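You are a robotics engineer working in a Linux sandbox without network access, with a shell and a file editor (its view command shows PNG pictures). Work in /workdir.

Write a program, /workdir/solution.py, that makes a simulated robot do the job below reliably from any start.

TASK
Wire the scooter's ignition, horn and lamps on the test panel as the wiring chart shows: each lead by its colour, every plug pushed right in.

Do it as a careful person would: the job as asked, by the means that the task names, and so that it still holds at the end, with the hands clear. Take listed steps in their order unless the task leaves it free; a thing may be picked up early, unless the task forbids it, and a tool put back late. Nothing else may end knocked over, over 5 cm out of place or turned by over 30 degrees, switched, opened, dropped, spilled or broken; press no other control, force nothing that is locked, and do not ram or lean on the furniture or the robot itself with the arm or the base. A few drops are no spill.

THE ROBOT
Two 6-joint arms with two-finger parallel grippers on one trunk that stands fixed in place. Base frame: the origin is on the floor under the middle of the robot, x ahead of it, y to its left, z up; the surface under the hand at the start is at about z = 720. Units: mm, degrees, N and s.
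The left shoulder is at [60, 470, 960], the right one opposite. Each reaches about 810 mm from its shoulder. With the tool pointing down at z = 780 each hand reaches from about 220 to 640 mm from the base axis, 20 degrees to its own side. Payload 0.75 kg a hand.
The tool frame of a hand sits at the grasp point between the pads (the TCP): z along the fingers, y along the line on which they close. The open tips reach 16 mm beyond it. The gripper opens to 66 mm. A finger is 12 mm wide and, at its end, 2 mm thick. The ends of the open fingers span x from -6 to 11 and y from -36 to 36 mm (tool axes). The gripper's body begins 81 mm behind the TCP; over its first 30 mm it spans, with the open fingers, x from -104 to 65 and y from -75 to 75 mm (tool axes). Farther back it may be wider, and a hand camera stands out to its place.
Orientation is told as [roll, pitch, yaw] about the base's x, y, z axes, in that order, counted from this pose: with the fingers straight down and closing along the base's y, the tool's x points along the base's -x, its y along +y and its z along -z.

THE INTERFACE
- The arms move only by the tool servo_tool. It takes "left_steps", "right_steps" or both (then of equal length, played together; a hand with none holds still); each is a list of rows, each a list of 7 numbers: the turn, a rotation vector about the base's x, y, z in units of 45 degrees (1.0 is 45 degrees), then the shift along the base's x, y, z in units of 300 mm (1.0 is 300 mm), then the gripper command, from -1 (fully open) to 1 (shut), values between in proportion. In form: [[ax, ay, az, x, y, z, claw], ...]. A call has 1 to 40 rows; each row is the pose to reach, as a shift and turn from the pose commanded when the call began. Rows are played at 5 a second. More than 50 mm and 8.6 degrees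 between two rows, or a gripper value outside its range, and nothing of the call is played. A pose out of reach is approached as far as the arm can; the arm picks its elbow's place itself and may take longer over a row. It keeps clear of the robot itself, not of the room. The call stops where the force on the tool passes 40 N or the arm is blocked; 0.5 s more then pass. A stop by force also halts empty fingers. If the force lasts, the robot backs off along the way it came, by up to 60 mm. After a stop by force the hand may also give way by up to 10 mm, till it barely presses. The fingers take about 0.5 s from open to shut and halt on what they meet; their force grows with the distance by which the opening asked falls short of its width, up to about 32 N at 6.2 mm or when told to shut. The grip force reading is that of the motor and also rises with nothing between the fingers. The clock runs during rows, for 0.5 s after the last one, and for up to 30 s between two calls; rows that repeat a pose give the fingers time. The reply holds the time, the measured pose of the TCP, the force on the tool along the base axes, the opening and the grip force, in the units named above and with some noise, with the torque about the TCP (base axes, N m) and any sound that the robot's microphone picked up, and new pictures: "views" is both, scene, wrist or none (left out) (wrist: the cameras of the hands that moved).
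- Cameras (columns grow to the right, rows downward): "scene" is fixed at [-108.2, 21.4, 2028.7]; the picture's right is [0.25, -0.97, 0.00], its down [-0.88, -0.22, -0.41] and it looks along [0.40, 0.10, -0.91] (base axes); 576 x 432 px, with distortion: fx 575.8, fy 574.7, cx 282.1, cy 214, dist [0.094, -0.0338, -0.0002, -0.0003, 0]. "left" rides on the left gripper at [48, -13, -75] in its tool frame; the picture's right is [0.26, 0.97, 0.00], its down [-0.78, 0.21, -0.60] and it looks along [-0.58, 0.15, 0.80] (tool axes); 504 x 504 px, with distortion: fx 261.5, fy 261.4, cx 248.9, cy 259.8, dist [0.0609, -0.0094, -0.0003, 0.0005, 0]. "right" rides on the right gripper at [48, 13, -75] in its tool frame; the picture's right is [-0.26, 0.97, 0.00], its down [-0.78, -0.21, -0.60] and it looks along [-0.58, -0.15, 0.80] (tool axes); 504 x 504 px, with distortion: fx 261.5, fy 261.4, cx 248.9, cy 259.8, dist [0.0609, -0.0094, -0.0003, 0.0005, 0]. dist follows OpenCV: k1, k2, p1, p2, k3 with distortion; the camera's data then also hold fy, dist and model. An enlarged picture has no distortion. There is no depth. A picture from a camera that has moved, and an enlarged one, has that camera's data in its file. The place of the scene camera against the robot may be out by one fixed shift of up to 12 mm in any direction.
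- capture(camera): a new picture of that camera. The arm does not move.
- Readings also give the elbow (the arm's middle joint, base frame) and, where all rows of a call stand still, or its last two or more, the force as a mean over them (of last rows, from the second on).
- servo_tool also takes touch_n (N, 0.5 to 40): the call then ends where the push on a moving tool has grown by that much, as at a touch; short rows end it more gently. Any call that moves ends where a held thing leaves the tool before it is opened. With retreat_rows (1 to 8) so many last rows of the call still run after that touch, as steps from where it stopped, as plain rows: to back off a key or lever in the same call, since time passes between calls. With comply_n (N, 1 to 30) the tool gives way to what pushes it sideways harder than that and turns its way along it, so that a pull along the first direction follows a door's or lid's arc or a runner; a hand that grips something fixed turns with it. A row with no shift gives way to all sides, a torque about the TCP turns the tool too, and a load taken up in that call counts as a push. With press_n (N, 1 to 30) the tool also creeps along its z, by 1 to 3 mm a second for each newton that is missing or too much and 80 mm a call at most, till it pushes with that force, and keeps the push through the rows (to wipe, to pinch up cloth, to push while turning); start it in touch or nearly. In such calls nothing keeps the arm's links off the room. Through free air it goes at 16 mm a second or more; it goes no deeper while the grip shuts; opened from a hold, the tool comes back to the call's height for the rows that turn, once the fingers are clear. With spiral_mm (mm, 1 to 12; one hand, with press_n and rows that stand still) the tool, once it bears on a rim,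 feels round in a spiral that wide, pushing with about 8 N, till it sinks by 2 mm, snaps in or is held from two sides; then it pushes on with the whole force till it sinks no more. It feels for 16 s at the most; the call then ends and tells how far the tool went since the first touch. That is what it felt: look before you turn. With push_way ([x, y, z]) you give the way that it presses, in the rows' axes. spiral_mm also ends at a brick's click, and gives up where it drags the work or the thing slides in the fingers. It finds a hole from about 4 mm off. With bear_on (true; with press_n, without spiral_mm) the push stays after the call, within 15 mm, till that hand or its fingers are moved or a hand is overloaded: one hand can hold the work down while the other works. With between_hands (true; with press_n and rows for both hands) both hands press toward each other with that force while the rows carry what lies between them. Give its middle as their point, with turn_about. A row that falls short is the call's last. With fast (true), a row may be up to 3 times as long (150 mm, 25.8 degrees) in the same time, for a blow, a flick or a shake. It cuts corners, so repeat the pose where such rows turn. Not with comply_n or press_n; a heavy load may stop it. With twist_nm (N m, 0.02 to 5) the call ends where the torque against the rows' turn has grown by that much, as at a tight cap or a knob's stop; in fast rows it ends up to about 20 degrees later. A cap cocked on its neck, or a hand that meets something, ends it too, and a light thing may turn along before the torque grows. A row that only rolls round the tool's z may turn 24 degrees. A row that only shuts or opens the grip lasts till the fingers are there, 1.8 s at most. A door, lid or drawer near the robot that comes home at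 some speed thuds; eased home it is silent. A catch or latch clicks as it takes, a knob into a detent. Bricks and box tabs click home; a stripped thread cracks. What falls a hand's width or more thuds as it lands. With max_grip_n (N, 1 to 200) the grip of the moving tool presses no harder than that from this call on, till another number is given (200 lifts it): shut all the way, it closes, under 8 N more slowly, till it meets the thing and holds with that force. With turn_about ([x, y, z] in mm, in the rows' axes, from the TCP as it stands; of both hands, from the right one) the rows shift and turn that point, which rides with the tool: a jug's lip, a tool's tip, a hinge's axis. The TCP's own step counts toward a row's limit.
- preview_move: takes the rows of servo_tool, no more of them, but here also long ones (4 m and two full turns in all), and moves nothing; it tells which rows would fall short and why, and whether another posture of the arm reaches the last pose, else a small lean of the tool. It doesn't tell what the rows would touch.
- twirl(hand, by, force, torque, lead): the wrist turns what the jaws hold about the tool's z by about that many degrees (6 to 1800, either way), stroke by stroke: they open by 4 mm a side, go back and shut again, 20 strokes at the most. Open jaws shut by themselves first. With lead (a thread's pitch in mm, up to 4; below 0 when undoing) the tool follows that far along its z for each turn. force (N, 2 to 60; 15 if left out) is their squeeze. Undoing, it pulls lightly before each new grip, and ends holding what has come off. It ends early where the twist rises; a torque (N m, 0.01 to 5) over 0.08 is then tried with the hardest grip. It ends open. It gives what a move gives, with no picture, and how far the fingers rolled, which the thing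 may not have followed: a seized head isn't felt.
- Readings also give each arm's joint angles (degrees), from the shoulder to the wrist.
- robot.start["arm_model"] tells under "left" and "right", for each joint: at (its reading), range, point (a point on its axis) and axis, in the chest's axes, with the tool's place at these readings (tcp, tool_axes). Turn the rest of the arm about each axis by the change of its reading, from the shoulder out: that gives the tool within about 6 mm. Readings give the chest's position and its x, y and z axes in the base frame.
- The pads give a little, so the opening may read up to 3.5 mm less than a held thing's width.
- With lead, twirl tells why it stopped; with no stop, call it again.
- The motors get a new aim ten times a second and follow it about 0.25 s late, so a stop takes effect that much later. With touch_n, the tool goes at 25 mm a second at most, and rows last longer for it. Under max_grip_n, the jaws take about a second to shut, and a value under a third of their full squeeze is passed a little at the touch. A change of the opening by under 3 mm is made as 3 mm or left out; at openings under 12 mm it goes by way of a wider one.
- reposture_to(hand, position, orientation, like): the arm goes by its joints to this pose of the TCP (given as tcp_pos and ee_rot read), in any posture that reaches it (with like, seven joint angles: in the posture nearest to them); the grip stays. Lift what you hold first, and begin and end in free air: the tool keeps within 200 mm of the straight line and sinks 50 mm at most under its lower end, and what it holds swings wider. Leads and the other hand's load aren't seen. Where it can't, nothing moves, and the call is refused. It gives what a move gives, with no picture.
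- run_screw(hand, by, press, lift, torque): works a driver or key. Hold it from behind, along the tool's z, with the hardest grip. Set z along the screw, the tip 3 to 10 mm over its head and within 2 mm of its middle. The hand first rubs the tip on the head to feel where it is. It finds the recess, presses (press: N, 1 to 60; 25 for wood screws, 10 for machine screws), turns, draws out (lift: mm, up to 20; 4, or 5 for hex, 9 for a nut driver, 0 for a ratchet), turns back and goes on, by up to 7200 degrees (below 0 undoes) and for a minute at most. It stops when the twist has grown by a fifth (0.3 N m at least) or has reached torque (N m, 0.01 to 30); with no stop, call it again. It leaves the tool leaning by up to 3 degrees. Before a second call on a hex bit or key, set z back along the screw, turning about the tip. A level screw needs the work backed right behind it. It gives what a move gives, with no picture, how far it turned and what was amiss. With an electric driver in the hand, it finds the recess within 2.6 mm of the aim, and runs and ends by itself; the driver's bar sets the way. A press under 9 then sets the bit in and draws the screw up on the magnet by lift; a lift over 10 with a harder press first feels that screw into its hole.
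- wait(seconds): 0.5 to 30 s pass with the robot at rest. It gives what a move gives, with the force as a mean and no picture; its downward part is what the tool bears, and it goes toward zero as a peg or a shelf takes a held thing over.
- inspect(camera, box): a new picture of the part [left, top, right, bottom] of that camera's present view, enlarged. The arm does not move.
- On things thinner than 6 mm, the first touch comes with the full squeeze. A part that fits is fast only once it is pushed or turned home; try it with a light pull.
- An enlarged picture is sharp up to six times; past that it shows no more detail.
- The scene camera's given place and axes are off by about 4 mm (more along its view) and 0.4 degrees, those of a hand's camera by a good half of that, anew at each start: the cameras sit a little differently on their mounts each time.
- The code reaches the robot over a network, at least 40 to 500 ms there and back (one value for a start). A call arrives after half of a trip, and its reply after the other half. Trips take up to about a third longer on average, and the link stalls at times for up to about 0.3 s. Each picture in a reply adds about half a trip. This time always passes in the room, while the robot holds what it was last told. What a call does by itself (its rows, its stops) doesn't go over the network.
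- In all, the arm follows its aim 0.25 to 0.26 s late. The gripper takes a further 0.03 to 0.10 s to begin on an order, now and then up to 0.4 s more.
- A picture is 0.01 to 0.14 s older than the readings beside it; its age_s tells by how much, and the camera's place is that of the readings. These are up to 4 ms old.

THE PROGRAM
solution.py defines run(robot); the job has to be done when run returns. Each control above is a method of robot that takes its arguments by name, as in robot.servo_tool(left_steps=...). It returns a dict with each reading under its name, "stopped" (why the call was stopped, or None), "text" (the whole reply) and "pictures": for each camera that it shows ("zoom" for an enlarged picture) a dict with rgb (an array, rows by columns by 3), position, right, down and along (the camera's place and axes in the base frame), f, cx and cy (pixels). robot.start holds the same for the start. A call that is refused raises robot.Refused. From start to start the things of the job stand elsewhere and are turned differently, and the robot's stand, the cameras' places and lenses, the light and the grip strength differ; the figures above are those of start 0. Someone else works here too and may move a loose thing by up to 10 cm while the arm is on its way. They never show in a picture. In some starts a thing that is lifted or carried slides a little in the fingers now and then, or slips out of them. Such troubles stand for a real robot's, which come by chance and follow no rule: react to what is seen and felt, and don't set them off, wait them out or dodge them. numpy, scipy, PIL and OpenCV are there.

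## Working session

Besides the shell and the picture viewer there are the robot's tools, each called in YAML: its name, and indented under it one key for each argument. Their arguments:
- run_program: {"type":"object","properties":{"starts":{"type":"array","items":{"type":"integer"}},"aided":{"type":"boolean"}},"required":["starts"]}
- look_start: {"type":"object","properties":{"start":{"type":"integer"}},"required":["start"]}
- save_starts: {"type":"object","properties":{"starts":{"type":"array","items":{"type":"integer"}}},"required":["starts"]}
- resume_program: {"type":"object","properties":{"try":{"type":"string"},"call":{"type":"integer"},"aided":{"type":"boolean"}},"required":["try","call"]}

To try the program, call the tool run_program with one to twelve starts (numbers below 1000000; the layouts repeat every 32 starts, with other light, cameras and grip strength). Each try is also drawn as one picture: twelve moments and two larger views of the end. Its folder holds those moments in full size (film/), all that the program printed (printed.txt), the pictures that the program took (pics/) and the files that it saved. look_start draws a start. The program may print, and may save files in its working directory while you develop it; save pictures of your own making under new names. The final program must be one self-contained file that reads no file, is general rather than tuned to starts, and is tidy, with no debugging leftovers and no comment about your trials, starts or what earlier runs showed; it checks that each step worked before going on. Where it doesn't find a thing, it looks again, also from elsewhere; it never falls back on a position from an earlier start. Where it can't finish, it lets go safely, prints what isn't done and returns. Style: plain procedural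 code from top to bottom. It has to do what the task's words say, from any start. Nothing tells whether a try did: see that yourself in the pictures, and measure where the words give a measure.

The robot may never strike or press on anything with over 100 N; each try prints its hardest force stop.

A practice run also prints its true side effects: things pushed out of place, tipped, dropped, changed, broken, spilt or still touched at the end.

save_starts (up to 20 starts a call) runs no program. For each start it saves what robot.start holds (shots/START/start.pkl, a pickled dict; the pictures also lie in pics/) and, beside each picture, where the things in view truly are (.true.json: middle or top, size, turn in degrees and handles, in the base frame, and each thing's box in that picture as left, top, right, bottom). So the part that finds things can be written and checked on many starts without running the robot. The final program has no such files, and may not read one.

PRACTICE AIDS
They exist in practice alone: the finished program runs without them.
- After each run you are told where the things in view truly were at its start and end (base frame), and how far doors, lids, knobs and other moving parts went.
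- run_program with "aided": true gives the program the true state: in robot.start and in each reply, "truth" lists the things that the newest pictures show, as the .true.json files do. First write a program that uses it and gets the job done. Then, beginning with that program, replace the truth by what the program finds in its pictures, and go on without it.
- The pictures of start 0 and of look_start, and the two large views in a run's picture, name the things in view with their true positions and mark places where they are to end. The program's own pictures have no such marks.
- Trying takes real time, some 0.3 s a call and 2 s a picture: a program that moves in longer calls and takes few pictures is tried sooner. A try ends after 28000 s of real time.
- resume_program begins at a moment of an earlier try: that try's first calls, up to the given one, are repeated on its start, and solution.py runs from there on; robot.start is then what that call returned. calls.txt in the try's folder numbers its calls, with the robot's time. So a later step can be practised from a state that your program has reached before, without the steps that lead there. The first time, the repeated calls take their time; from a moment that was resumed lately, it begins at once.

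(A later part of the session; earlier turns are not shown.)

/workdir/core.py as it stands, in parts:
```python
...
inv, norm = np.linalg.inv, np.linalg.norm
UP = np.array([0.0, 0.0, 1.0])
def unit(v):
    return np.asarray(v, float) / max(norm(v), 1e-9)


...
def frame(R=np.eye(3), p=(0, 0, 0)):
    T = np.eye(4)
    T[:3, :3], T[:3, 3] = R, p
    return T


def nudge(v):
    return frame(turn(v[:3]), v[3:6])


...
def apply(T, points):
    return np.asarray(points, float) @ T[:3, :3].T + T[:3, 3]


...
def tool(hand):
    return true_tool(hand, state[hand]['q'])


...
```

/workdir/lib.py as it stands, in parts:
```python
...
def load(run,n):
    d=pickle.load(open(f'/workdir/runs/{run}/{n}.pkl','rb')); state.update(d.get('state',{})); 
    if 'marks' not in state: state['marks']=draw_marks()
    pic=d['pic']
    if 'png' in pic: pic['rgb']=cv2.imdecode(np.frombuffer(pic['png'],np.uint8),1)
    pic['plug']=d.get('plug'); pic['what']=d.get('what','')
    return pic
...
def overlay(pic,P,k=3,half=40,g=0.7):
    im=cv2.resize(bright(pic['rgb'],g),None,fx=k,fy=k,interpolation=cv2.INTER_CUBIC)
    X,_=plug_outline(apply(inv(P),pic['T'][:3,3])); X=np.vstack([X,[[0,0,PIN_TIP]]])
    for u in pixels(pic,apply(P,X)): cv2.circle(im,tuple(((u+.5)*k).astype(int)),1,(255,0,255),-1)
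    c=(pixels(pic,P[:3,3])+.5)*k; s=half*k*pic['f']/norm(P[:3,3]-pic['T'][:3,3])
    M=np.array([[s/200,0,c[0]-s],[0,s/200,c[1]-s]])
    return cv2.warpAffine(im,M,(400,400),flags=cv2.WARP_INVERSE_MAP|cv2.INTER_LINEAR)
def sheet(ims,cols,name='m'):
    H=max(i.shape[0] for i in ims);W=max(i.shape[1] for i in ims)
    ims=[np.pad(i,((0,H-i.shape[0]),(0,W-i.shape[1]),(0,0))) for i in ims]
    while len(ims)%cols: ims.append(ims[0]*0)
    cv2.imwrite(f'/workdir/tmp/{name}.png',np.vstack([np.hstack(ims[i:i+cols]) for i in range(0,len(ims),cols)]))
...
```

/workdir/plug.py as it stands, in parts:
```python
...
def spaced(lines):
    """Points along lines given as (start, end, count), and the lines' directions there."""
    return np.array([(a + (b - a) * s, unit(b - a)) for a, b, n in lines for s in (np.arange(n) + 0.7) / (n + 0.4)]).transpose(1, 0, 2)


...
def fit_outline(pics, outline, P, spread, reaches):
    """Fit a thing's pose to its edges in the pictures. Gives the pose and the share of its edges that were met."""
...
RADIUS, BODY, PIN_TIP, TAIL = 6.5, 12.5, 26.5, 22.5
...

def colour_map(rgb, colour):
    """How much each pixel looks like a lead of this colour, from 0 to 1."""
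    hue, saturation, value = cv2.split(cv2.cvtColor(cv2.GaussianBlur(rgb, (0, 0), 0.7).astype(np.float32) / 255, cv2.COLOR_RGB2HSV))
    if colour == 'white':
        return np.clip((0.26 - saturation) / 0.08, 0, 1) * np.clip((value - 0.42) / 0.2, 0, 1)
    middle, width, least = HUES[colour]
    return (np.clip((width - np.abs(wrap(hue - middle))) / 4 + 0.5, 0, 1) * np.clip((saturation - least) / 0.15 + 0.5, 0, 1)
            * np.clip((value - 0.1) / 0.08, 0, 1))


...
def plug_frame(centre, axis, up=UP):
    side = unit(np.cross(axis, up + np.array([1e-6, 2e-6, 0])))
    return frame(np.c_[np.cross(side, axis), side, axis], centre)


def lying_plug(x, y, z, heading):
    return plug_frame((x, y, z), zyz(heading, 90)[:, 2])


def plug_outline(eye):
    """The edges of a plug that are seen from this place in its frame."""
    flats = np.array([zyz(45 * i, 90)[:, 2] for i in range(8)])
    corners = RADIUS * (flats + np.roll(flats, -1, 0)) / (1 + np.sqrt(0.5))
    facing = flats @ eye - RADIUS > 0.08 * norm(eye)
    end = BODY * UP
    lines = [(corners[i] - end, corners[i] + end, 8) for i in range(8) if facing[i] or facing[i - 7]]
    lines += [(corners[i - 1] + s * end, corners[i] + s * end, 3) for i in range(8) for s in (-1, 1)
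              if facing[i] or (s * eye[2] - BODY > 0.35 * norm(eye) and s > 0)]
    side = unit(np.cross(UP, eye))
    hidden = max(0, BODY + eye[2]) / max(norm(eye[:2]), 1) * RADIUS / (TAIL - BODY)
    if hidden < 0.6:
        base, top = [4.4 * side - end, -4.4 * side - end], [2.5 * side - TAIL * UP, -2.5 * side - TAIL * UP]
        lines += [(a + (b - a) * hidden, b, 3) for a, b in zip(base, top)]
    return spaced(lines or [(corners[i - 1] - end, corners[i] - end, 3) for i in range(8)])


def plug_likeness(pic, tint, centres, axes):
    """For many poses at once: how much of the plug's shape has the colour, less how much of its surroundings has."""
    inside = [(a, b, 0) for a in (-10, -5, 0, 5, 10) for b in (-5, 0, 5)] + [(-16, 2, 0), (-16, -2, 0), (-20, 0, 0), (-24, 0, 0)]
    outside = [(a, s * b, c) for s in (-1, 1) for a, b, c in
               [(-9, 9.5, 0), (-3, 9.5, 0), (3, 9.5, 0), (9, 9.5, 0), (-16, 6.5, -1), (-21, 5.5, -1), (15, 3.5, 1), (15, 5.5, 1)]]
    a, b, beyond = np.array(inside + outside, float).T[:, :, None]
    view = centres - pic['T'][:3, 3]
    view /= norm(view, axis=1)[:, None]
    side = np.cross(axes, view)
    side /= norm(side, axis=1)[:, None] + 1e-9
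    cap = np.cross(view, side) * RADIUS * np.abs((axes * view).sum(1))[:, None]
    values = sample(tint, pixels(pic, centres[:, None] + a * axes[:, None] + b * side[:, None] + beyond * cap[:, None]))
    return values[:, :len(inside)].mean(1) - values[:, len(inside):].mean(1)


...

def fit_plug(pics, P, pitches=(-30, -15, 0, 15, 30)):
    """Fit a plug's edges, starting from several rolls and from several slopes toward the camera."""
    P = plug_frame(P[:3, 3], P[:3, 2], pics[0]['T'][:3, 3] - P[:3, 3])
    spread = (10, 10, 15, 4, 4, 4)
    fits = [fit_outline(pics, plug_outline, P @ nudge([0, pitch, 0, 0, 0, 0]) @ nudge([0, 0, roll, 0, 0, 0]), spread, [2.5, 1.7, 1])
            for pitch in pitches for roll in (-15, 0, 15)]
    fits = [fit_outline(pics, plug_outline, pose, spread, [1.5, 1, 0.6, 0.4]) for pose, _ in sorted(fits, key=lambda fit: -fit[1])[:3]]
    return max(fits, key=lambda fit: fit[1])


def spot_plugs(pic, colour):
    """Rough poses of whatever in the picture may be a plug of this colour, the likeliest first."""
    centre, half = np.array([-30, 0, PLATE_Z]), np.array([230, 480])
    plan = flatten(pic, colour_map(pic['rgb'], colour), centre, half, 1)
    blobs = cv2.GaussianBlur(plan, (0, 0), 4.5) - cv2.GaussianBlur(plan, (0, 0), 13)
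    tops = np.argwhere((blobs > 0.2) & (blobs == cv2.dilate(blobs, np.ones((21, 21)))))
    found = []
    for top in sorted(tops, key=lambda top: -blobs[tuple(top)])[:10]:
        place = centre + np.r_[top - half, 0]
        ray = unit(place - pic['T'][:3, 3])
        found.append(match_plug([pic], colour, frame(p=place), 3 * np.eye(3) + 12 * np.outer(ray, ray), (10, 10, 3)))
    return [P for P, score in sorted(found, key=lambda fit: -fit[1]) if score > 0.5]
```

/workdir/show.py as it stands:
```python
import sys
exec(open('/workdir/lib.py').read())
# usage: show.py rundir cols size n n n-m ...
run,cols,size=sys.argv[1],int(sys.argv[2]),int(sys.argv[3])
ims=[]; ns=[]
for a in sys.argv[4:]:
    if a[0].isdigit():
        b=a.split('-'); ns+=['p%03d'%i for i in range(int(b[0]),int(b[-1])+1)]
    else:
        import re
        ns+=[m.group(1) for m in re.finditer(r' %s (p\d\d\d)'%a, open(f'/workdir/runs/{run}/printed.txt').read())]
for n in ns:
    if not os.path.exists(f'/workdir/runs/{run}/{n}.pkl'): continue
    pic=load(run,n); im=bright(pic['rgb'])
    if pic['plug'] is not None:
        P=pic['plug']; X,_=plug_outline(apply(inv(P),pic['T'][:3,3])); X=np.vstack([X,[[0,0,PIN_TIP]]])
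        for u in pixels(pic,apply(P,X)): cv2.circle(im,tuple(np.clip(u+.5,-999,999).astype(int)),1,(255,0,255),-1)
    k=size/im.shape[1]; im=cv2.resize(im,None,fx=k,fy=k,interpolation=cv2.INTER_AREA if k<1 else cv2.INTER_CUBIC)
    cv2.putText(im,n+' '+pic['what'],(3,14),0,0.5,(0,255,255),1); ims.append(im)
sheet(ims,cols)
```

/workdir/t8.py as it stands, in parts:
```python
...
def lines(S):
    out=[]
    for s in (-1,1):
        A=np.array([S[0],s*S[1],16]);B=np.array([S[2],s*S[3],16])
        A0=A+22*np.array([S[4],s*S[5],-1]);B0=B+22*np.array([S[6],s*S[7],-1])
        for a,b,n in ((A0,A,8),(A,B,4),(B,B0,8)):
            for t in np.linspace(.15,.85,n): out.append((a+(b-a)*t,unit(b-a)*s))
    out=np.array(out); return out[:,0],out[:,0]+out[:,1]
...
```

```bash
cd /workdir; r=$(ls -d runs/* | tail -1); echo $r; cut -c1-260 $r/printed.txt
```

```text
runs/016_start7
  10.3 l learn p001 36 | tcp [-25.  77. 186.] q [-37.  17.  87.  -0.  76. -29.] gap 65.9 
  14.7 l learn p002 30 | tcp [-57.   6.  82.] q [ -58.   30.   91.   30.   64. -106.] gap 65.9 
  17.5 l learn p003 24 | tcp [-68.   3.  63.] q [ -67.   41.   87.   49.   78. -129.] gap 65.9 
  24.0 l learn p004 31 | tcp [-26.  88.  97.] q [-36.  23.  97.   1.  62.  26.] gap 65.9 
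  31.2 l learn p005 14 | tcp [ -6. 185.  72.] q [ -7.  22. 111. -40.  56. -62.] gap 65.9 
  37.1 l learn p006 37 | tcp [-50.  61. 105.] q [-40.  12. 115.  -2.  35.   7.] gap 65.9 
  37.1 l fingers  0.93 [-0.11  0.13 -0.07 -1.53  0.24 -1.54  0.   -0.   -0.02 -0.11  0.   -0.   -0.01  0.01 -0.    0.   -0.04 -0.1  -0.04  0.07 -0.03  1.67 -1.48  2.82] [  0.01   0.    -0.76 428.51 128.57 768.1 ] | tcp [-50.  61. 105.] q [-40.  12. 115.  -2.  
dumped learnt at 37.1
  40.4 l overlook p007 [  1. 260. -36.] 8 | tcp [ 12. 258. 148.] q [-12.  12. 103.   2.  65.   2.] gap 65.9 
  40.4 l plug p008 red 1.00 0.94 [ 62.51 252.88 -28.12] [ 0.   -1.   -0.01] | tcp [ 12. 258. 148.] q [-12.  12. 103.   2.  65.   2.] gap 65.9 
  40.4 l plug p009 red 0.99 0.96 [110.55 252.93 -28.26] [ 0.   -1.   -0.01] | tcp [ 12. 258. 148.] q [-12.  12. 103.   2.  65.   2.] gap 65.9 
  40.4 l options  ((-1.22, left, 0), (1.82, left, 1), (inf, right, 0), (inf, right, 1)) | tcp [ 12. 258. 148.] q [-12.  12. 103.   2.  65.   2.] gap 65.9 
  40.4 l grasp  0.98 (32, 50, 0, 0) | tcp [ 12. 258. 148.] q [-12.  12. 103.   2.  65.   2.] gap 65.9 
  49.6 l plug p010 red 1.00 0.99 [ 61.91 253.43 -28.28] [-0.   -1.   -0.02] | tcp [ 60. 260.  19.] q [  6.  37.  99. -45.  59. -52.] gap 32.0 
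  51.9 l plug p011 red 0.99 0.99 [ 61.94 253.38 -28.88] [-0.   -1.   -0.01] | tcp [ 62. 263. -11.] q [  6.  42.  98. -46.  57. -49.] gap 32.0 
  56.3 l down  [-0.22  0.28 -0.15 -0.21  0.97  0.07] | tcp [ 61. 264. -20.] q [  6.  43.  98. -47.  56. -47.] gap 32.0 
  59.5 l plug p012 red 0.92 0.96 [ 61.48 252.16   7.69] [-0.   -1.    0.01] | tcp [ 62. 263.  16.] q [  6.  38.  99. -46.  59. -50.] gap 12.6 
  59.5 l held  ([ 3.    0.11 12.82], [0.77 0.   0.64], 50.57) | tcp [ 62. 263.  16.] q [  6.  38.  99. -46.  59. -50.] gap 12.6 
  59.5 l insertion  0.04 25 | tcp [ 62. 263.  16.] q [  6.  38.  99. -46.  59. -50.] gap 12.6 
  65.5 l plug p013 red 0.28 0.41 [ -7.24 162.89  44.76] [-0.64 -0.27 -0.71] | tcp [ -3. 165.  59.] q [ -46.   23.  126.   84.   46. -136.] gap 12.6 
  71.5 l overlook p014 [  1. 260. -36.] 8 | tcp [ 13. 254. 145.] q [-12.  13. 102.   1.  66.   1.] gap 65.9 
  71.5 l plug p015 red 1.00 0.98 [ 24.96 186.44 -11.98] [-0.47 -0.88  0.  ] | tcp [ 13. 254. 145.] q [-12.  13. 102.   1.  66.   1.] gap 65.9 
  71.5 l plug p016 red 0.99 0.96 [ 99.24 236.35 -24.93] [ 0.86 -0.5  -0.02] | tcp [ 13. 254. 145.] q [-12.  13. 102.   1.  66.   1.] gap 65.9 
  71.5 l options  ((inf, left, 0), (-0.03, left, 1), (inf, right, 0), (inf, right, 1)) | tcp [ 13. 254. 145.] q [-12.  13. 102.   1.  66.   1.] gap 65.9 
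  71.5 l grasp  2.43 (32, 50, -12, 0) | tcp [ 13. 254. 145.] q [-12.  13. 102.   1.  66.   1.] gap 65.9 
  84.2 l plug p017 red 0.99 0.93 [101.13 236.45 -28.2 ] [ 0.86 -0.51 -0.02] | tcp [ 92. 243.  23.] q [ -1.  30. 114. -73.  27. -88.] gap 31.7 
  86.5 l plug p018 red 0.98 0.93 [100.79 236.37 -28.88] [ 0.86 -0.5  -0.  ] | tcp [ 88. 242. -12.] q [ -1.  35. 115. -92.  27. -66.] gap 31.7 
  90.9 l down  [-0.14  0.31 -0.14  2.53  0.03  0.16] | tcp [ 95. 242. -19.] q [ -1.  37. 114. -96.  28. -63.] gap 31.7 
  94.2 l plug p019 red 0.84 0.50 [100.19 230.58  -2.84] [ 0.06 -0.34 -0.94] | tcp [ 90. 243.  11.] q [ -1.  31. 116. -86.  27. -73.] gap 12.2 
  94.2 l held  None | tcp [ 90. 243.  11.] q [ -1.  31. 116. -86.  27. -73.] gap 12.2 
 107.7 l overlook p020 [  1. 260. -36.] 8 | tcp [ 16. 258. 148.] q [-12.  14. 100.   1.  69.   3.] gap 65.9 
 107.7 l plug p021 red 1.00 0.98 [ 25.23 186.85 -12.14] [-0.43 -0.9  -0.  ] | tcp [ 16. 258. 148.] q [-12.  14. 100.   1.  69.   3.] gap 65.9 
 107.7 l plug p022 red 0.99 0.99 [100.2  236.22 -27.25] [ 0.87 -0.5  -0.01] | tcp [ 16. 258. 148.] q [-12.  14. 100.   1.  69.   3.] gap 65.9 
 107.7 l options  ((inf, left, 0), (1.21, left, 1), (inf, right, 0), (inf, right, 1)) | tcp [ 16. 258. 148.] q [-12.  14. 100.   1.  69.   3.] gap 65.9 
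 107.7 l grasp  3.68 (32, 50, 0, 0) | tcp [ 16. 258. 148.] q [-12.  14. 100.   1.  69.   3.] gap 65.9 
 120.4 l plug p023 red 0.99 0.97 [100.51 236.3  -28.34] [ 0.87 -0.5  -0.02] | tcp [ 89. 237.  22.] q [ -6.  28. 119. -93.  15. -64.] gap 32.0 
 122.6 l plug p024 red 0.99 0.97 [100.16 236.33 -28.38] [ 0.86 -0.5  -0.02] | tcp [ 93. 245. -10.] q [  -6.   33.  118. -116.   17.  -40.] gap 32.0 
 127.2 l down  [-0.22 -0.38 -0.36 -1.53  0.57  0.31] | tcp [ 90. 241. -21.] q [  -6.   35.  118. -118.   18.  -38.] gap 32.0 
 130.4 l plug p025 red 0.93 0.46 [ 99.65 234.45  -5.04] [ 0.84 -0.54  0.01] | tcp [ 88. 242.  12.] q [  -6.   29.  119. -102.   15.  -55.] gap 12.6 
 130.4 l held  None | tcp [ 88. 242.  12.] q [  -6.   29.  119. -102.   15.  -55.] gap 12.6 
 135.1 l scene p026 | tcp [ 85. 246.   3.] q [  -5.   30.  121. -111.   17.  -44.] gap 25.6 
dumped MAGNETO_IGN at 135.1
 144.1 l overlook p027 [  1. 260. -36.] 8 | tcp [ 14. 257. 148.] q [-12.  14. 100.   1.  69.   3.] gap 65.5 
 144.1 l plug p028 yellow 1.00 0.99 [ 19.37 252.97 -27.82] [ 0.01 -1.   -0.03] | tcp [ 15. 257. 148.] q [-12.  14. 100.   1.  69.   3.] gap 65.5 
 144.1 l plug p029 yellow 1.00 0.43 [150.81 235.61  30.73] [-0.57  0.07  0.82] | tcp [ 15. 257. 148.] q [-12.  14. 100.   1.  69.   3.] gap 65.5 
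 144.1 l plug p030 yellow 0.89 0.98 [-27.75 252.84 -27.96] [ 0.   -1.   -0.02] | tcp [ 15. 257. 148.] q [-12.  14. 100.   1.  69.   3.] gap 65.5 
 144.1 l options  ((-1.77, left, 0), (-1.79, left, 1), (inf, right, 0), (inf, right, 1)) | tcp [ 15. 257. 148.] q [-12.  14. 100.   1.  69.   3.] gap 65.5 
 144.1 l grasp  0.89 (32, 50, 0, 0) | tcp [ 15. 257. 148.] q [-12.  14. 100.   1.  69.   3.] gap 65.5 
 153.3 l plug p031 yellow 0.79 1.00 [-28.47 253.05 -28.08] [-0.   -1.   -0.02] | tcp [-28. 263.  23.] q [  7.  26. 121. -49.  52. -42.] gap 31.7 
 155.6 l plug p032 yellow 0.86 1.00 [-28.77 253.28 -28.56] [-0.   -1.   -0.01] | tcp [-29. 263. -11.] q [  8.  33. 120. -53.  49. -34.] gap 31.7 
 160.0 l down  [-0.11 -0.17 -0.32 -0.52 -0.88 -0.46] | tcp [-28. 264. -20.] q [  8.  34. 120. -54.  49. -33.] gap 31.7 
 163.2 l plug p033 yellow 0.82 0.90 [-32.52 251.55   5.87] [-0.02 -1.    0.01] | tcp [-32. 262.  15.] q [  8.  28. 121. -51.  53. -38.] gap 12.6 
 163.2 l held  ([ 2.51  0.09 13.67], [0.77 0.01 0.64], 50.39) | tcp [-32. 262.  15.] q [  8.  28. 121. -51.  53. -38.] gap 12.6 
 163.2 l insertion  0.00 25 | tcp [-32. 262.  15.] q [  8.  28. 121. -51.  53. -38.] gap 12.6 
 169.2 l plug p034 yellow 0.22 0.93 [  4.62 127.94  43.43] [-0.02  0.   -1.  ] | tcp [ -4. 124.  54.] q [ -51.   27.  119.   77.   50. -133.] gap 12.6 
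 175.1 l overlook p035 [  1. 260. -36.] 7 | tcp [ 11. 253. 146.] q [-12.  12. 103.   0.  66.   2.] gap 65.9 
 175.1 l plug p036 yellow 1.00 0.47 [148.93 235.37  30.66] [-0.56  0.05  0.82] | tcp [ 12. 253. 146.] q [-12.  12. 102.   0.  66.   2.] gap 65.9 
 175.1 l plug p037 yellow 1.00 0.95 [ 29.27 239.9  -27.29] [ 0.5  -0.86 -0.01] | tcp [ 12. 253. 146.] q [-12.  12. 102.   0.  66.   2.] gap 65.9 
 175.1 l plug p038 yellow 0.97 0.60 [ -9.44 175.07   7.66] [ 0.49 -0.87 -0.01] | tcp [ 12. 253. 146.] q [-12.  12. 102.   0.  66.   2.] gap 65.9 
 175.1 l plug p039 yellow 0.90 0.25 [-66.01 298.92 -29.26] [ 0.14 -0.61  0.78] | tcp [ 12. 253. 147.] q [-12.  12. 102.   0.  66.   2.] gap 65.9 
 175.1 l options  ((-1.52, left, 0), (inf, right, 0)) | tcp [ 12. 253. 147.] q [-12.  12. 102.   0.  66.   2.] gap 65.9 
 175.1 l grasp  0.90 (32, 50, 0, 0) | tcp [ 12. 253. 147.] q [-12.  12. 102.   0.  66.   2.] gap 65.9 
 185.2 l plug p040 yellow 0.71 0.45 [ 29.41 226.39 -69.26] [ 0.22 -0.6  -0.77] | tcp [ 24. 250.  21.] q [  3.  26. 123. -69.  35. -54.] gap 31.7 
 192.7 l overlook p041 [  1. 260. -36.] 7 | tcp [ 12. 258. 144.] q [-12.  13. 102.   1.  67.   4.] gap 65.9 
 192.7 l plug p042 yellow 1.00 0.50 [148.68 235.83  32.64] [-0.8   0.11  0.59] | tcp [ 12. 258. 144.] q [-12.  13. 102.   1.  67.   4.] gap 65.9 
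 192.7 l plug p043 yellow 1.00 0.95 [ 29.29 240.   -26.88] [ 0.5  -0.86 -0.02] | tcp [ 12. 258. 144.] q [-12.  13. 102.   1.  67.   4.] gap 65.9 
 192.7 l plug p044 yellow 0.97 0.67 [ -9.97 176.2    8.4 ] [ 0.5  -0.86  0.15] | tcp [ 12. 258. 144.] q [-12.  13. 102.   1.  67.   4.] gap 65.9 
 192.7 l options  ((-1.53, left, 0), (0.49, left, 1), (inf, right, 0), (inf, right, 1)) | tcp [ 12. 258. 144.] q [-12.  13. 102.   1.  67.   4.] gap 65.9 
 192.7 l grasp  0.90 (32, 50, 0, 0) | tcp [ 12. 258. 144.] q [-12.  13. 102.   1.  67.   4.] gap 65.9 
 203.1 l plug p045 yellow 0.72 0.49 [ 29.13 228.79 -67.02] [ 0.51 -0.83  0.21] | tcp [ 23. 249.  22.] q [  2.  25. 124. -70.  35. -54.] gap 31.7 
 203.1 l scene p046 | tcp [ 23. 249.  22.] q [  2.  25. 124. -70.  35. -54.] gap 31.7 
dumped MAGNETO_LIGHT at 203.1
 210.9 l overlook p047 [-67. 260. -36.] 0 | tcp [-59. 257. 144.] q [-15.   2. 118.   1.  63.   3.] gap 65.9 
 210.9 l plug p048 white 1.00 0.95 [-117.79  252.77  -27.45] [-0.   -1.   -0.02] | tcp [-60. 257. 144.] q [-15.   2. 118.   1.  63.   3.] gap 65.9 
 210.9 l plug p049 white 0.79 0.85 [-70.15 252.81 -27.95] [ 0.   -1.   -0.01] | tcp [-60. 257. 144.] q [-15.   2. 118.   1.  63.   3.] gap 65.9 
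 210.9 l options  ((-2.49, left, 0), (-2.32, left, 1), (inf, right, 0), (inf, right, 1)) | tcp [-60. 257. 144.] q [-15.   2. 118.   1.  63.   3.] gap 65.9 
 210.9 l grasp  1.21 (32, 50, 0, 0) | tcp [-60. 257. 144.] q [-15.   2. 118.   1.  63.   3.] gap 65.9 
 219.4 l plug p050 white 0.99 0.97 [-118.63  252.98  -28.22] [-0.   -1.   -0.01] | tcp [-114.  262.   25.] q [  9.  17. 140. -54.  46. -32.] gap 31.7 
 221.6 l plug p051 white 0.98 1.00 [-119.01  252.94  -28.61] [-0.   -1.   -0.01] | tcp [-120.  262.  -12.] q [ 11.  26. 140. -62.  44. -18.] gap 31.7 
 224.7 l down  [ 0.06  0.12 -0.22  0.09 -0.69 -0.45] | tcp [-118.  263.  -20.] q [ 11.  28. 139. -63.  43. -17.] gap 31.7 
 228.0 l plug p052 white 0.91 0.38 [-120.85  240.23    4.77] [-0.04 -0.99 -0.15] | tcp [-121.  262.   15.] q [ 11.  20. 141. -57.  47. -24.] gap 12.2 
 228.0 l held  None | tcp [-121.  262.   15.] q [ 11.  20. 141. -57.  47. -24.] gap 12.2 
 238.3 l overlook p053 [-67. 260. -36.] 6 | tcp [-58. 259. 143.] q [-14.   1. 119.   1.  61.   3.] gap 65.9 
 238.3 l plug p054 white 0.98 0.87 [-113.57  255.68  -27.49] [ 0.03 -1.   -0.03] | tcp [-58. 259. 143.] q [-14.   1. 119.   1.  61.   3.] gap 65.9 
 238.3 l plug p055 white 0.86 0.86 [-69.93 253.1  -27.62] [ 0.   -1.   -0.01] | tcp [-58. 259. 143.] q [-14.   1. 119.   1.  61.   3.] gap 65.9 
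 238.3 l options  ((-2.53, left, 0), (-2.32, left, 1), (inf, right, 0), (inf, right, 1)) | tcp [-58. 259. 143.] q [-14.   1. 119.   1.  61.   3.] gap 65.9 
 238.3 l grasp  1.20 (32, 50, 0, 0) | tcp [-58. 259. 143.] q [-14.   1. 119.   1.  61.   3.] gap 65.9 
 246.6 l plug p056 white 0.99 0.93 [-114.46  255.49  -28.21] [ 0.03 -1.   -0.02] | tcp [-115.  265.   23.] q [ 10.  18. 140. -55.  46. -30.] gap 32.0 
 248.9 l plug p057 white 0.91 0.98 [-114.59  255.61  -28.55] [ 0.03 -1.   -0.01] | tcp [-114.  266.  -10.] q [ 11.  26. 140. -62.  43. -19.] gap 32.0 
 253.4 l down  [ 0.27 -0.17  0.46 -0.94 -2.22 -0.66] | tcp [-113.  267.  -20.] q [ 12.  28. 139. -64.  43. -16.] gap 32.0 
 256.6 l plug p058 white 0.93 0.33 [-117.76  241.54    5.27] [ 0.01 -0.99 -0.12] | tcp [-118.  264.   15.] q [ 12.  20. 141. -58.  47. -25.] gap 12.6 
 256.6 l held  None | tcp [-118.  264.   15.] q [ 12.  20. 141. -58.  47. -25.] gap 12.6 
 266.9 l overlook p059 [-67. 260. -36.] 6 | tcp [-56. 259. 141.] q [-14.   1. 118.   1.  60.   4.] gap 65.5 
 266.9 l plug p060 white 0.99 0.87 [-110.12  256.36  -27.48] [ 0.07 -1.   -0.03] | tcp [-56. 259. 141.] q [-14.   2. 118.   1.  60.   4.] gap 65.5 
 266.9 l plug p061 white 0.82 0.56 [-68.59 254.59 -34.1 ] [ 0.04 -0.98 -0.19] | tcp [-55. 258. 141.] q [-14.   2. 118.   1.  60.   4.] gap 65.5 
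 266.9 l plug p062 white 0.76 0.30 [ 40.42 153.89  24.67] [ 0.49 -0.55 -0.67] | tcp [-55. 258. 141.] q [-14.   2. 118.   1.  60.   4.] gap 65.5 
 266.9 l plug p063 white 0.82 0.32 [-75.05 129.51 -35.37] [ 0.14 -0.58 -0.81] | tcp [-55. 258. 141.] q [-14.   2. 118.   1.  60.   4.] gap 65.5 
 266.9 l options  ((-2.53, left, 0), (inf, right, 0)) | tcp [-55. 258. 141.] q [-14.   2. 118.   1.  60.   4.] gap 65.5 
 266.9 l grasp  1.20 (32, 50, 0, 0) | tcp [-55. 258. 141.] q [-14.   2. 118.   1.  60.   4.] gap 65.5 
 276.0 l plug p064 white 0.99 0.92 [-111.11  256.12  -28.07] [ 0.07 -1.   -0.02] | tcp [-112.  267.   24.] q [ 11.  17. 141. -56.  45. -31.] gap 31.7 
 278.2 l plug p065 white 0.93 0.99 [-111.15  256.2   -28.51] [ 0.07 -1.   -0.01] | tcp [-112.  266.  -11.] q [ 11.  26. 140. -64.  42. -19.] gap 31.7 
 282.5 l down  [-0.2   0.49  0.21  1.59  0.17 -0.03] | tcp [-112.  265.  -19.] q [ 12.  28. 140. -66.  43. -17.] gap 31.7 
 285.7 l plug p066 white 0.86 0.37 [-116.23  248.69   11.  ] [-0.09  0.02 -1.  ] | tcp [-117.  263.   16.] q [ 12.  20. 142. -60.  46. -25.] gap 12.6 
 285.7 l held  None | tcp [-117.  263.   16.] q [ 12.  20. 142. -60.  46. -25.] gap 12.6 
 290.4 l scene p067 | tcp [-112.  275.    4.] q [ 14.  23. 140. -60.  45. -23.] gap 25.6 
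dumped SWITCH_STOP at 290.4
```

```bash
cd /workdir && python3 show.py 016_start7 4 440 12 13 19 25 34 40 52 66 38 50 20 35
```

```text
(no output)
```

View /workdir/tmp/m.png

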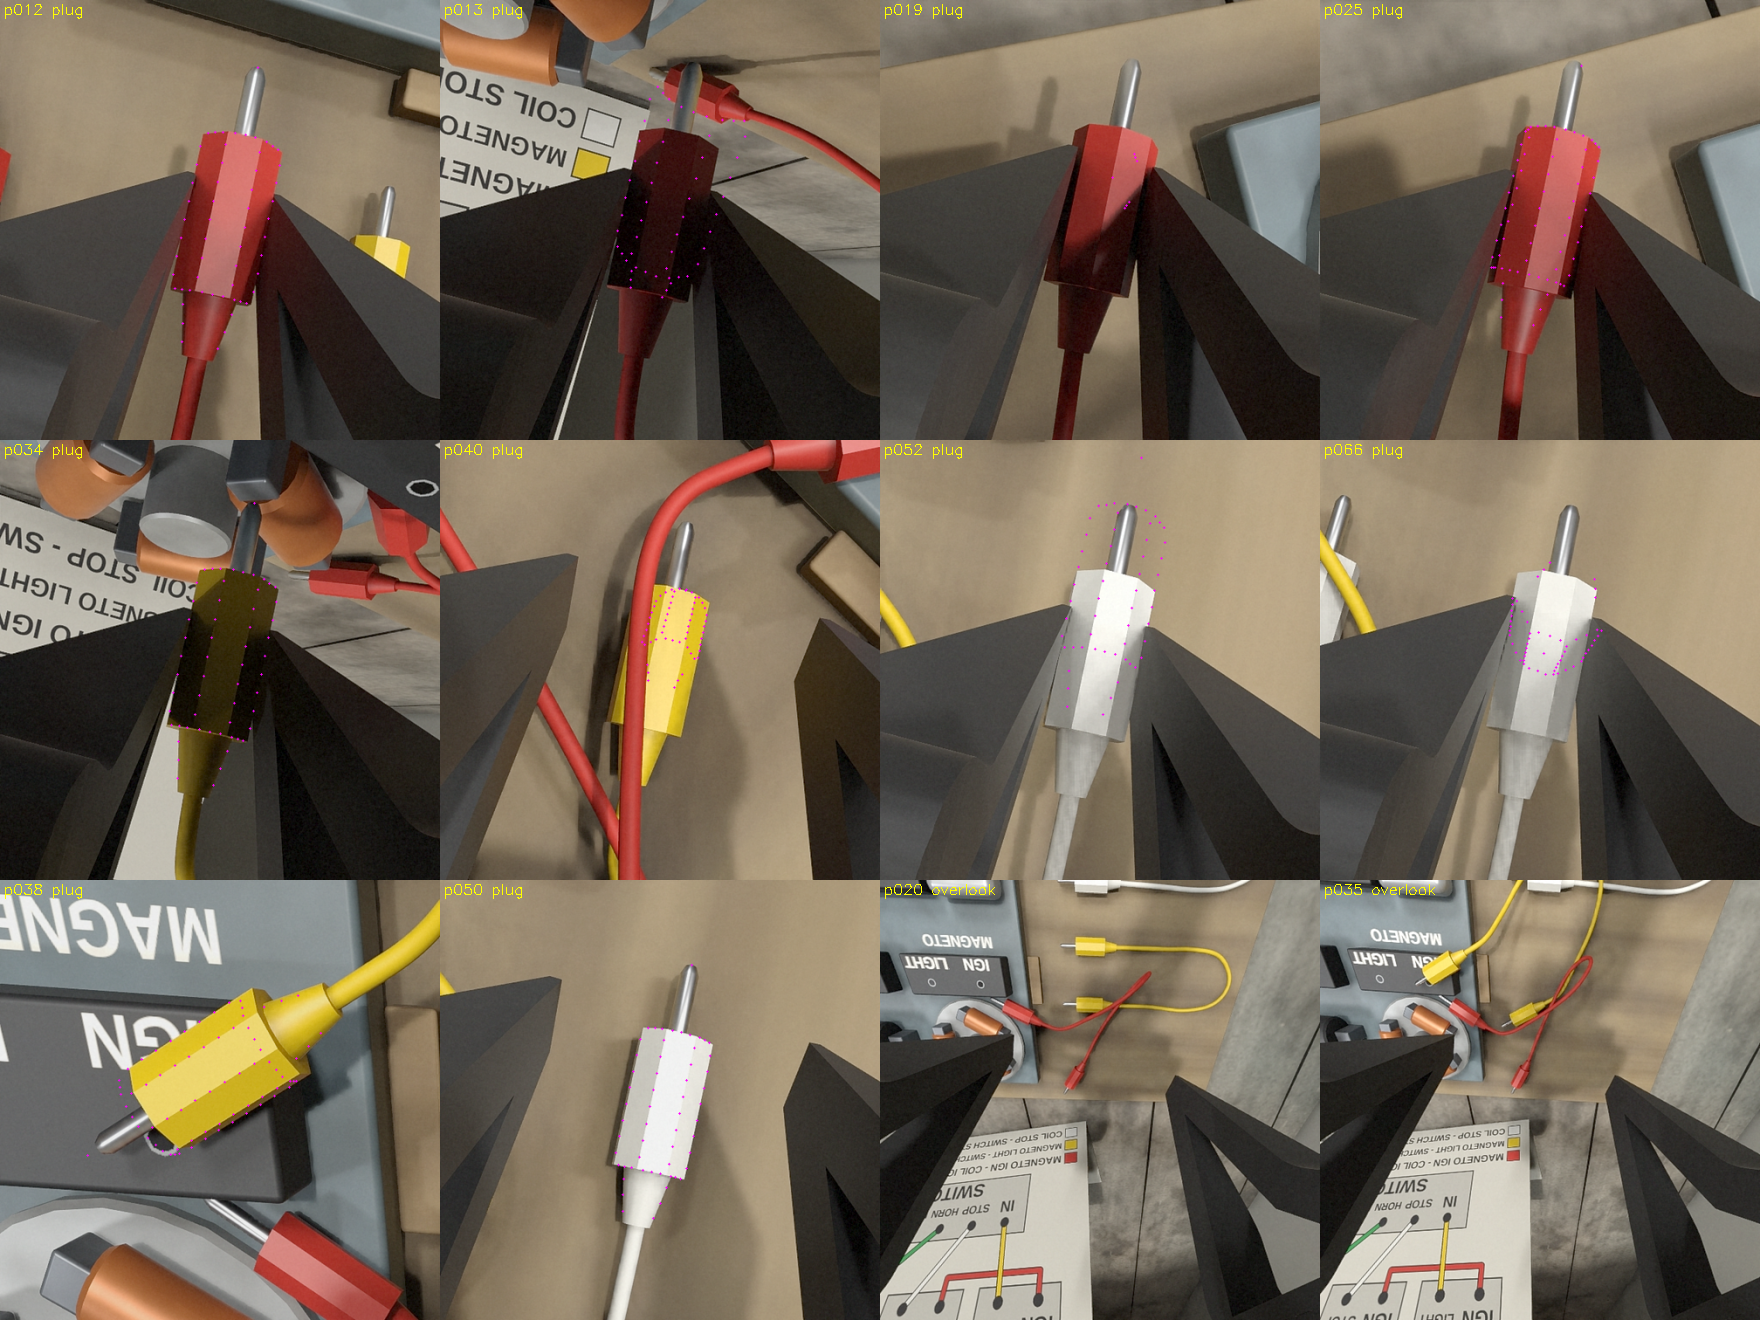

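```bash
cd /workdir && python3 - <<'E'
s=open('plug.py').read()
old=s[s.index("    side = unit(np.cross(UP, eye))"):s.index("def plug_likeness")]
new='''    side = unit(np.cross(UP, eye))
    for s, length, wide, narrow in ((-1, TAIL - BODY, 4.4, 2.5), (1, PIN_TIP - BODY - 3, 2, 2)):
        hidden = max(0, BODY - s * eye[2]) / max(norm(eye[:2]), 1) * RADIUS / length
        if hidden < 0.6:
            for base, top in ((k * wide * side + s * end, k * narrow * side + s * (BODY + length) * UP) for k in (-1, 1)):
                lines.append((base + (top - base) * hidden, top, 3))
            lines += [(PIN_TIP * UP - 0.3 * side, PIN_TIP * UP + 0.3 * side, 2)] * (s > 0)
    return spaced(lines or [(corners[i - 1] - end, corners[i] - end, 3) for i in range(8)])


'''
s=s.replace(old,new)
old=s[s.index("def fit_plug"):s.index("def spot_plugs")]
new='''def fit_plug(pic, P, jumps):
    """Fit a plug's edges, starting at P and hopping on from the best fit so far. Gives the pose and the share of edges met."""
    spread = (10, 10, 15, 4, 4, 4)
    best = P, 0
    for hops in ([np.zeros(6)], jumps, jumps, jumps):
        facing = plug_frame(best[0][:3, 3], best[0][:3, 2], pic['T'][:3, 3] - best[0][:3, 3]) if best[1] > 0.55 else P
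        fits = [fit_outline([pic], plug_outline, facing @ nudge(hop) @ nudge([0, 0, roll, 0, 0, 0]), spread, [2.2, 1.4, 0.8])
                for hop in hops for roll in (-15, 0, 15)]
        fits = [fit_outline([pic], plug_outline, pose, spread, [1.2, 0.7, 0.4]) for pose, _ in sorted(fits, key=lambda fit: -fit[1])[:3]]
        before, best = best[1], max(fits + [best], key=lambda fit: fit[1])
        if best[1] > 0.88 or best[1] < before + 0.01:
            break
    return best


'''
s=s.replace(old,new)
s=s.replace("def colour_map","HOPS = [s * np.array(hop) for s in (-1, 1) for hop in [(0, 18, 0, 0, 0, 0), (0, 36, 0, 0, 0, 0), (0, 0, 0, 8, 0, 0), (0, 0, 0, 0, 0, 3.5), (0, 0, 0, 0, 0, 7)]]\n\n\ndef colour_map",1).replace("0.35)}\n\n\nHOPS","0.35)}\nHOPS")
s=s.replace("def fit_plug(pic, P, jumps):","def fit_plug(pic, P):").replace("([np.zeros(6)], jumps, jumps, jumps)","([np.zeros(6)], HOPS, HOPS, HOPS)")
s=s.replace("""    best = P, 0
    for hops""","""    best = P, 0
    for hops""").replace("""        facing = plug_frame(best[0][:3, 3], best[0][:3, 2], pic['T'][:3, 3] - best[0][:3, 3]) if best[1] > 0.55 else P
""","""        start = best[0] if best[1] > 0.55 else P
        facing = plug_frame(start[:3, 3], start[:3, 2], pic['T'][:3, 3] - start[:3, 3])
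""")
open('plug.py','w').write(s)
E
cat > t19.py <<'E'
exec(open('/workdir/lib.py').read())
import time
ims=[]
H0=plug_frame((2.5,0,13.2),unit([.77,0,.64]))
rng=np.random.default_rng(0)
for n in (12,13,19,25,33,34,52,58,66,40,45,38,44,49,61,50):
    pic=load('016_start7','p%03d'%n)
    if n in (40,45): P=lying_plug(29.3,240,-28,-60)
    elif n in (38,44,49,61,50): P=pic['plug']
    else: P=tool('left')@H0
    t=time.time(); F,share=fit_plug(pic,P); dt=time.time()-t
    ok=[]
    for i in range(8):
        G,s2=fit_plug(pic,F@nudge(rng.normal(size=6)*[5,10,30,3,1,3]) if n in (40,45,38,44,49,61,50) else tool('left')@frame(p=[rng.normal()*3,0,rng.normal()*3])@inv(tool('left'))@F@nudge([0,0,0,0,0,0]))
        ok.append('%.1f/%.2f'%(norm(apply(G,PIN_TIP*UP)-apply(F,PIN_TIP*UP)),s2))
    H=inv(tool('left'))@F
    print(n,'%.2f %.2fs'%(share,dt),F[:3,3] if n in (40,45,38,44,49,61,50) else H[:3,3],F[:3,2] if n in (40,45,38,44,49,61,50) else H[:3,2],*ok)
    ims.append(overlay(pic,F,k=1,half=30))
sheet(ims,4)
E
python3 t19.py
```

```text
12 0.88 0.07s [ 2.99  0.13 12.88] [0.78 0.   0.63] 0.0/0.88 0.0/0.88 0.0/0.88 0.0/0.88 0.0/0.88 0.0/0.88 0.0/0.88 0.0/0.88
13 0.80 0.37s [ 2.92  0.13 12.91] [0.77 0.   0.63] 0.0/0.80 0.0/0.80 0.0/0.80 0.0/0.80 0.0/0.80 0.0/0.80 0.0/0.80 0.0/0.80
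19 0.78 0.64s [-0.3   0.07 12.69] [0.75 0.   0.66] 0.0/0.78 0.0/0.78 0.0/0.78 0.0/0.78 0.0/0.78 0.0/0.78 0.0/0.78 0.0/0.78
25 0.81 0.35s [ 3.34  0.09 13.51] [ 0.78 -0.    0.63] 0.0/0.81 0.0/0.81 0.0/0.81 0.0/0.82 0.0/0.81 0.0/0.81 0.0/0.81 0.0/0.81
33 0.85 0.33s [ 2.49  0.15 13.76] [0.77 0.01 0.63] 0.0/0.84 0.0/0.85 0.0/0.85 0.0/0.85 0.0/0.85 0.0/0.85 0.0/0.85 0.0/0.84
34 0.89 0.06s [ 2.33  0.07 14.15] [ 0.78 -0.    0.62] 0.0/0.89 0.0/0.89 0.0/0.89 0.0/0.89 0.0/0.89 0.0/0.89 0.0/0.89 0.0/0.89
52 0.84 0.32s [ 1.69  0.09 13.87] [0.77 0.   0.64] 0.0/0.84 0.0/0.84 0.0/0.84 0.0/0.84 0.0/0.84 0.0/0.84 0.0/0.84 0.0/0.84
58 0.84 0.32s [ 3.    0.12 13.94] [ 0.78 -0.    0.63] 0.0/0.84 0.0/0.84 0.0/0.84 0.0/0.84 0.0/0.84 0.0/0.84 0.0/0.84 0.0/0.84
66 0.85 0.30s [ 0.17  0.1  13.31] [ 0.77 -0.    0.64] 0.0/0.85 0.0/0.85 0.0/0.85 0.0/0.85 0.0/0.85 0.0/0.85 0.0/0.85 0.0/0.85
40 0.78 0.58s [ 29.17 239.89 -28.37] [ 0.5  -0.87 -0.01] 0.0/0.78 0.6/0.77 0.0/0.78 0.5/0.77 0.0/0.78 8.5/0.54 0.0/0.78 12.8/0.39
45 0.76 0.33s [ 29.16 239.99 -28.56] [ 0.5  -0.87 -0.01] 1.9/0.46 7.6/0.49 1.8/0.47 0.0/0.76 0.0/0.76 0.0/0.76 0.0/0.76 12.4/0.32
38 0.87 0.57s [-10.63 177.18   7.71] [ 0.49 -0.87  0.  ] 2.6/0.27 0.0/0.87 12.2/0.51 0.0/0.87 17.1/0.40 14.9/0.26 0.0/0.87 0.0/0.87
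44 0.87 0.31s [-10.6  177.24   7.84] [ 0.49 -0.87  0.01] 0.0/0.87 12.9/0.46 6.6/0.55 0.0/0.87 13.2/0.53 4.6/0.33 0.0/0.87 17.3/0.46
49 0.77 0.33s [-70.14 253.04 -28.  ] [ 0.01 -1.   -0.05] 0.0/0.77 0.1/0.77 17.6/0.24 1.1/0.80 25.5/0.41 0.0/0.77 1.1/0.80 0.0/0.77
61 0.81 0.59s [-69.67 253.18 -27.81] [ 0.   -1.   -0.02] 0.0/0.81 0.0/0.81 31.7/0.50 8.4/0.32 0.0/0.81 0.0/0.81 5.4/0.26 3.6/0.28
50 0.91 0.05s [-118.66  252.99  -28.24] [-0.   -1.   -0.02] 0.0/0.91 0.0/0.91 0.0/0.91 0.0/0.91 0.0/0.91 0.0/0.90 0.0/0.91 31.4/0.55
```

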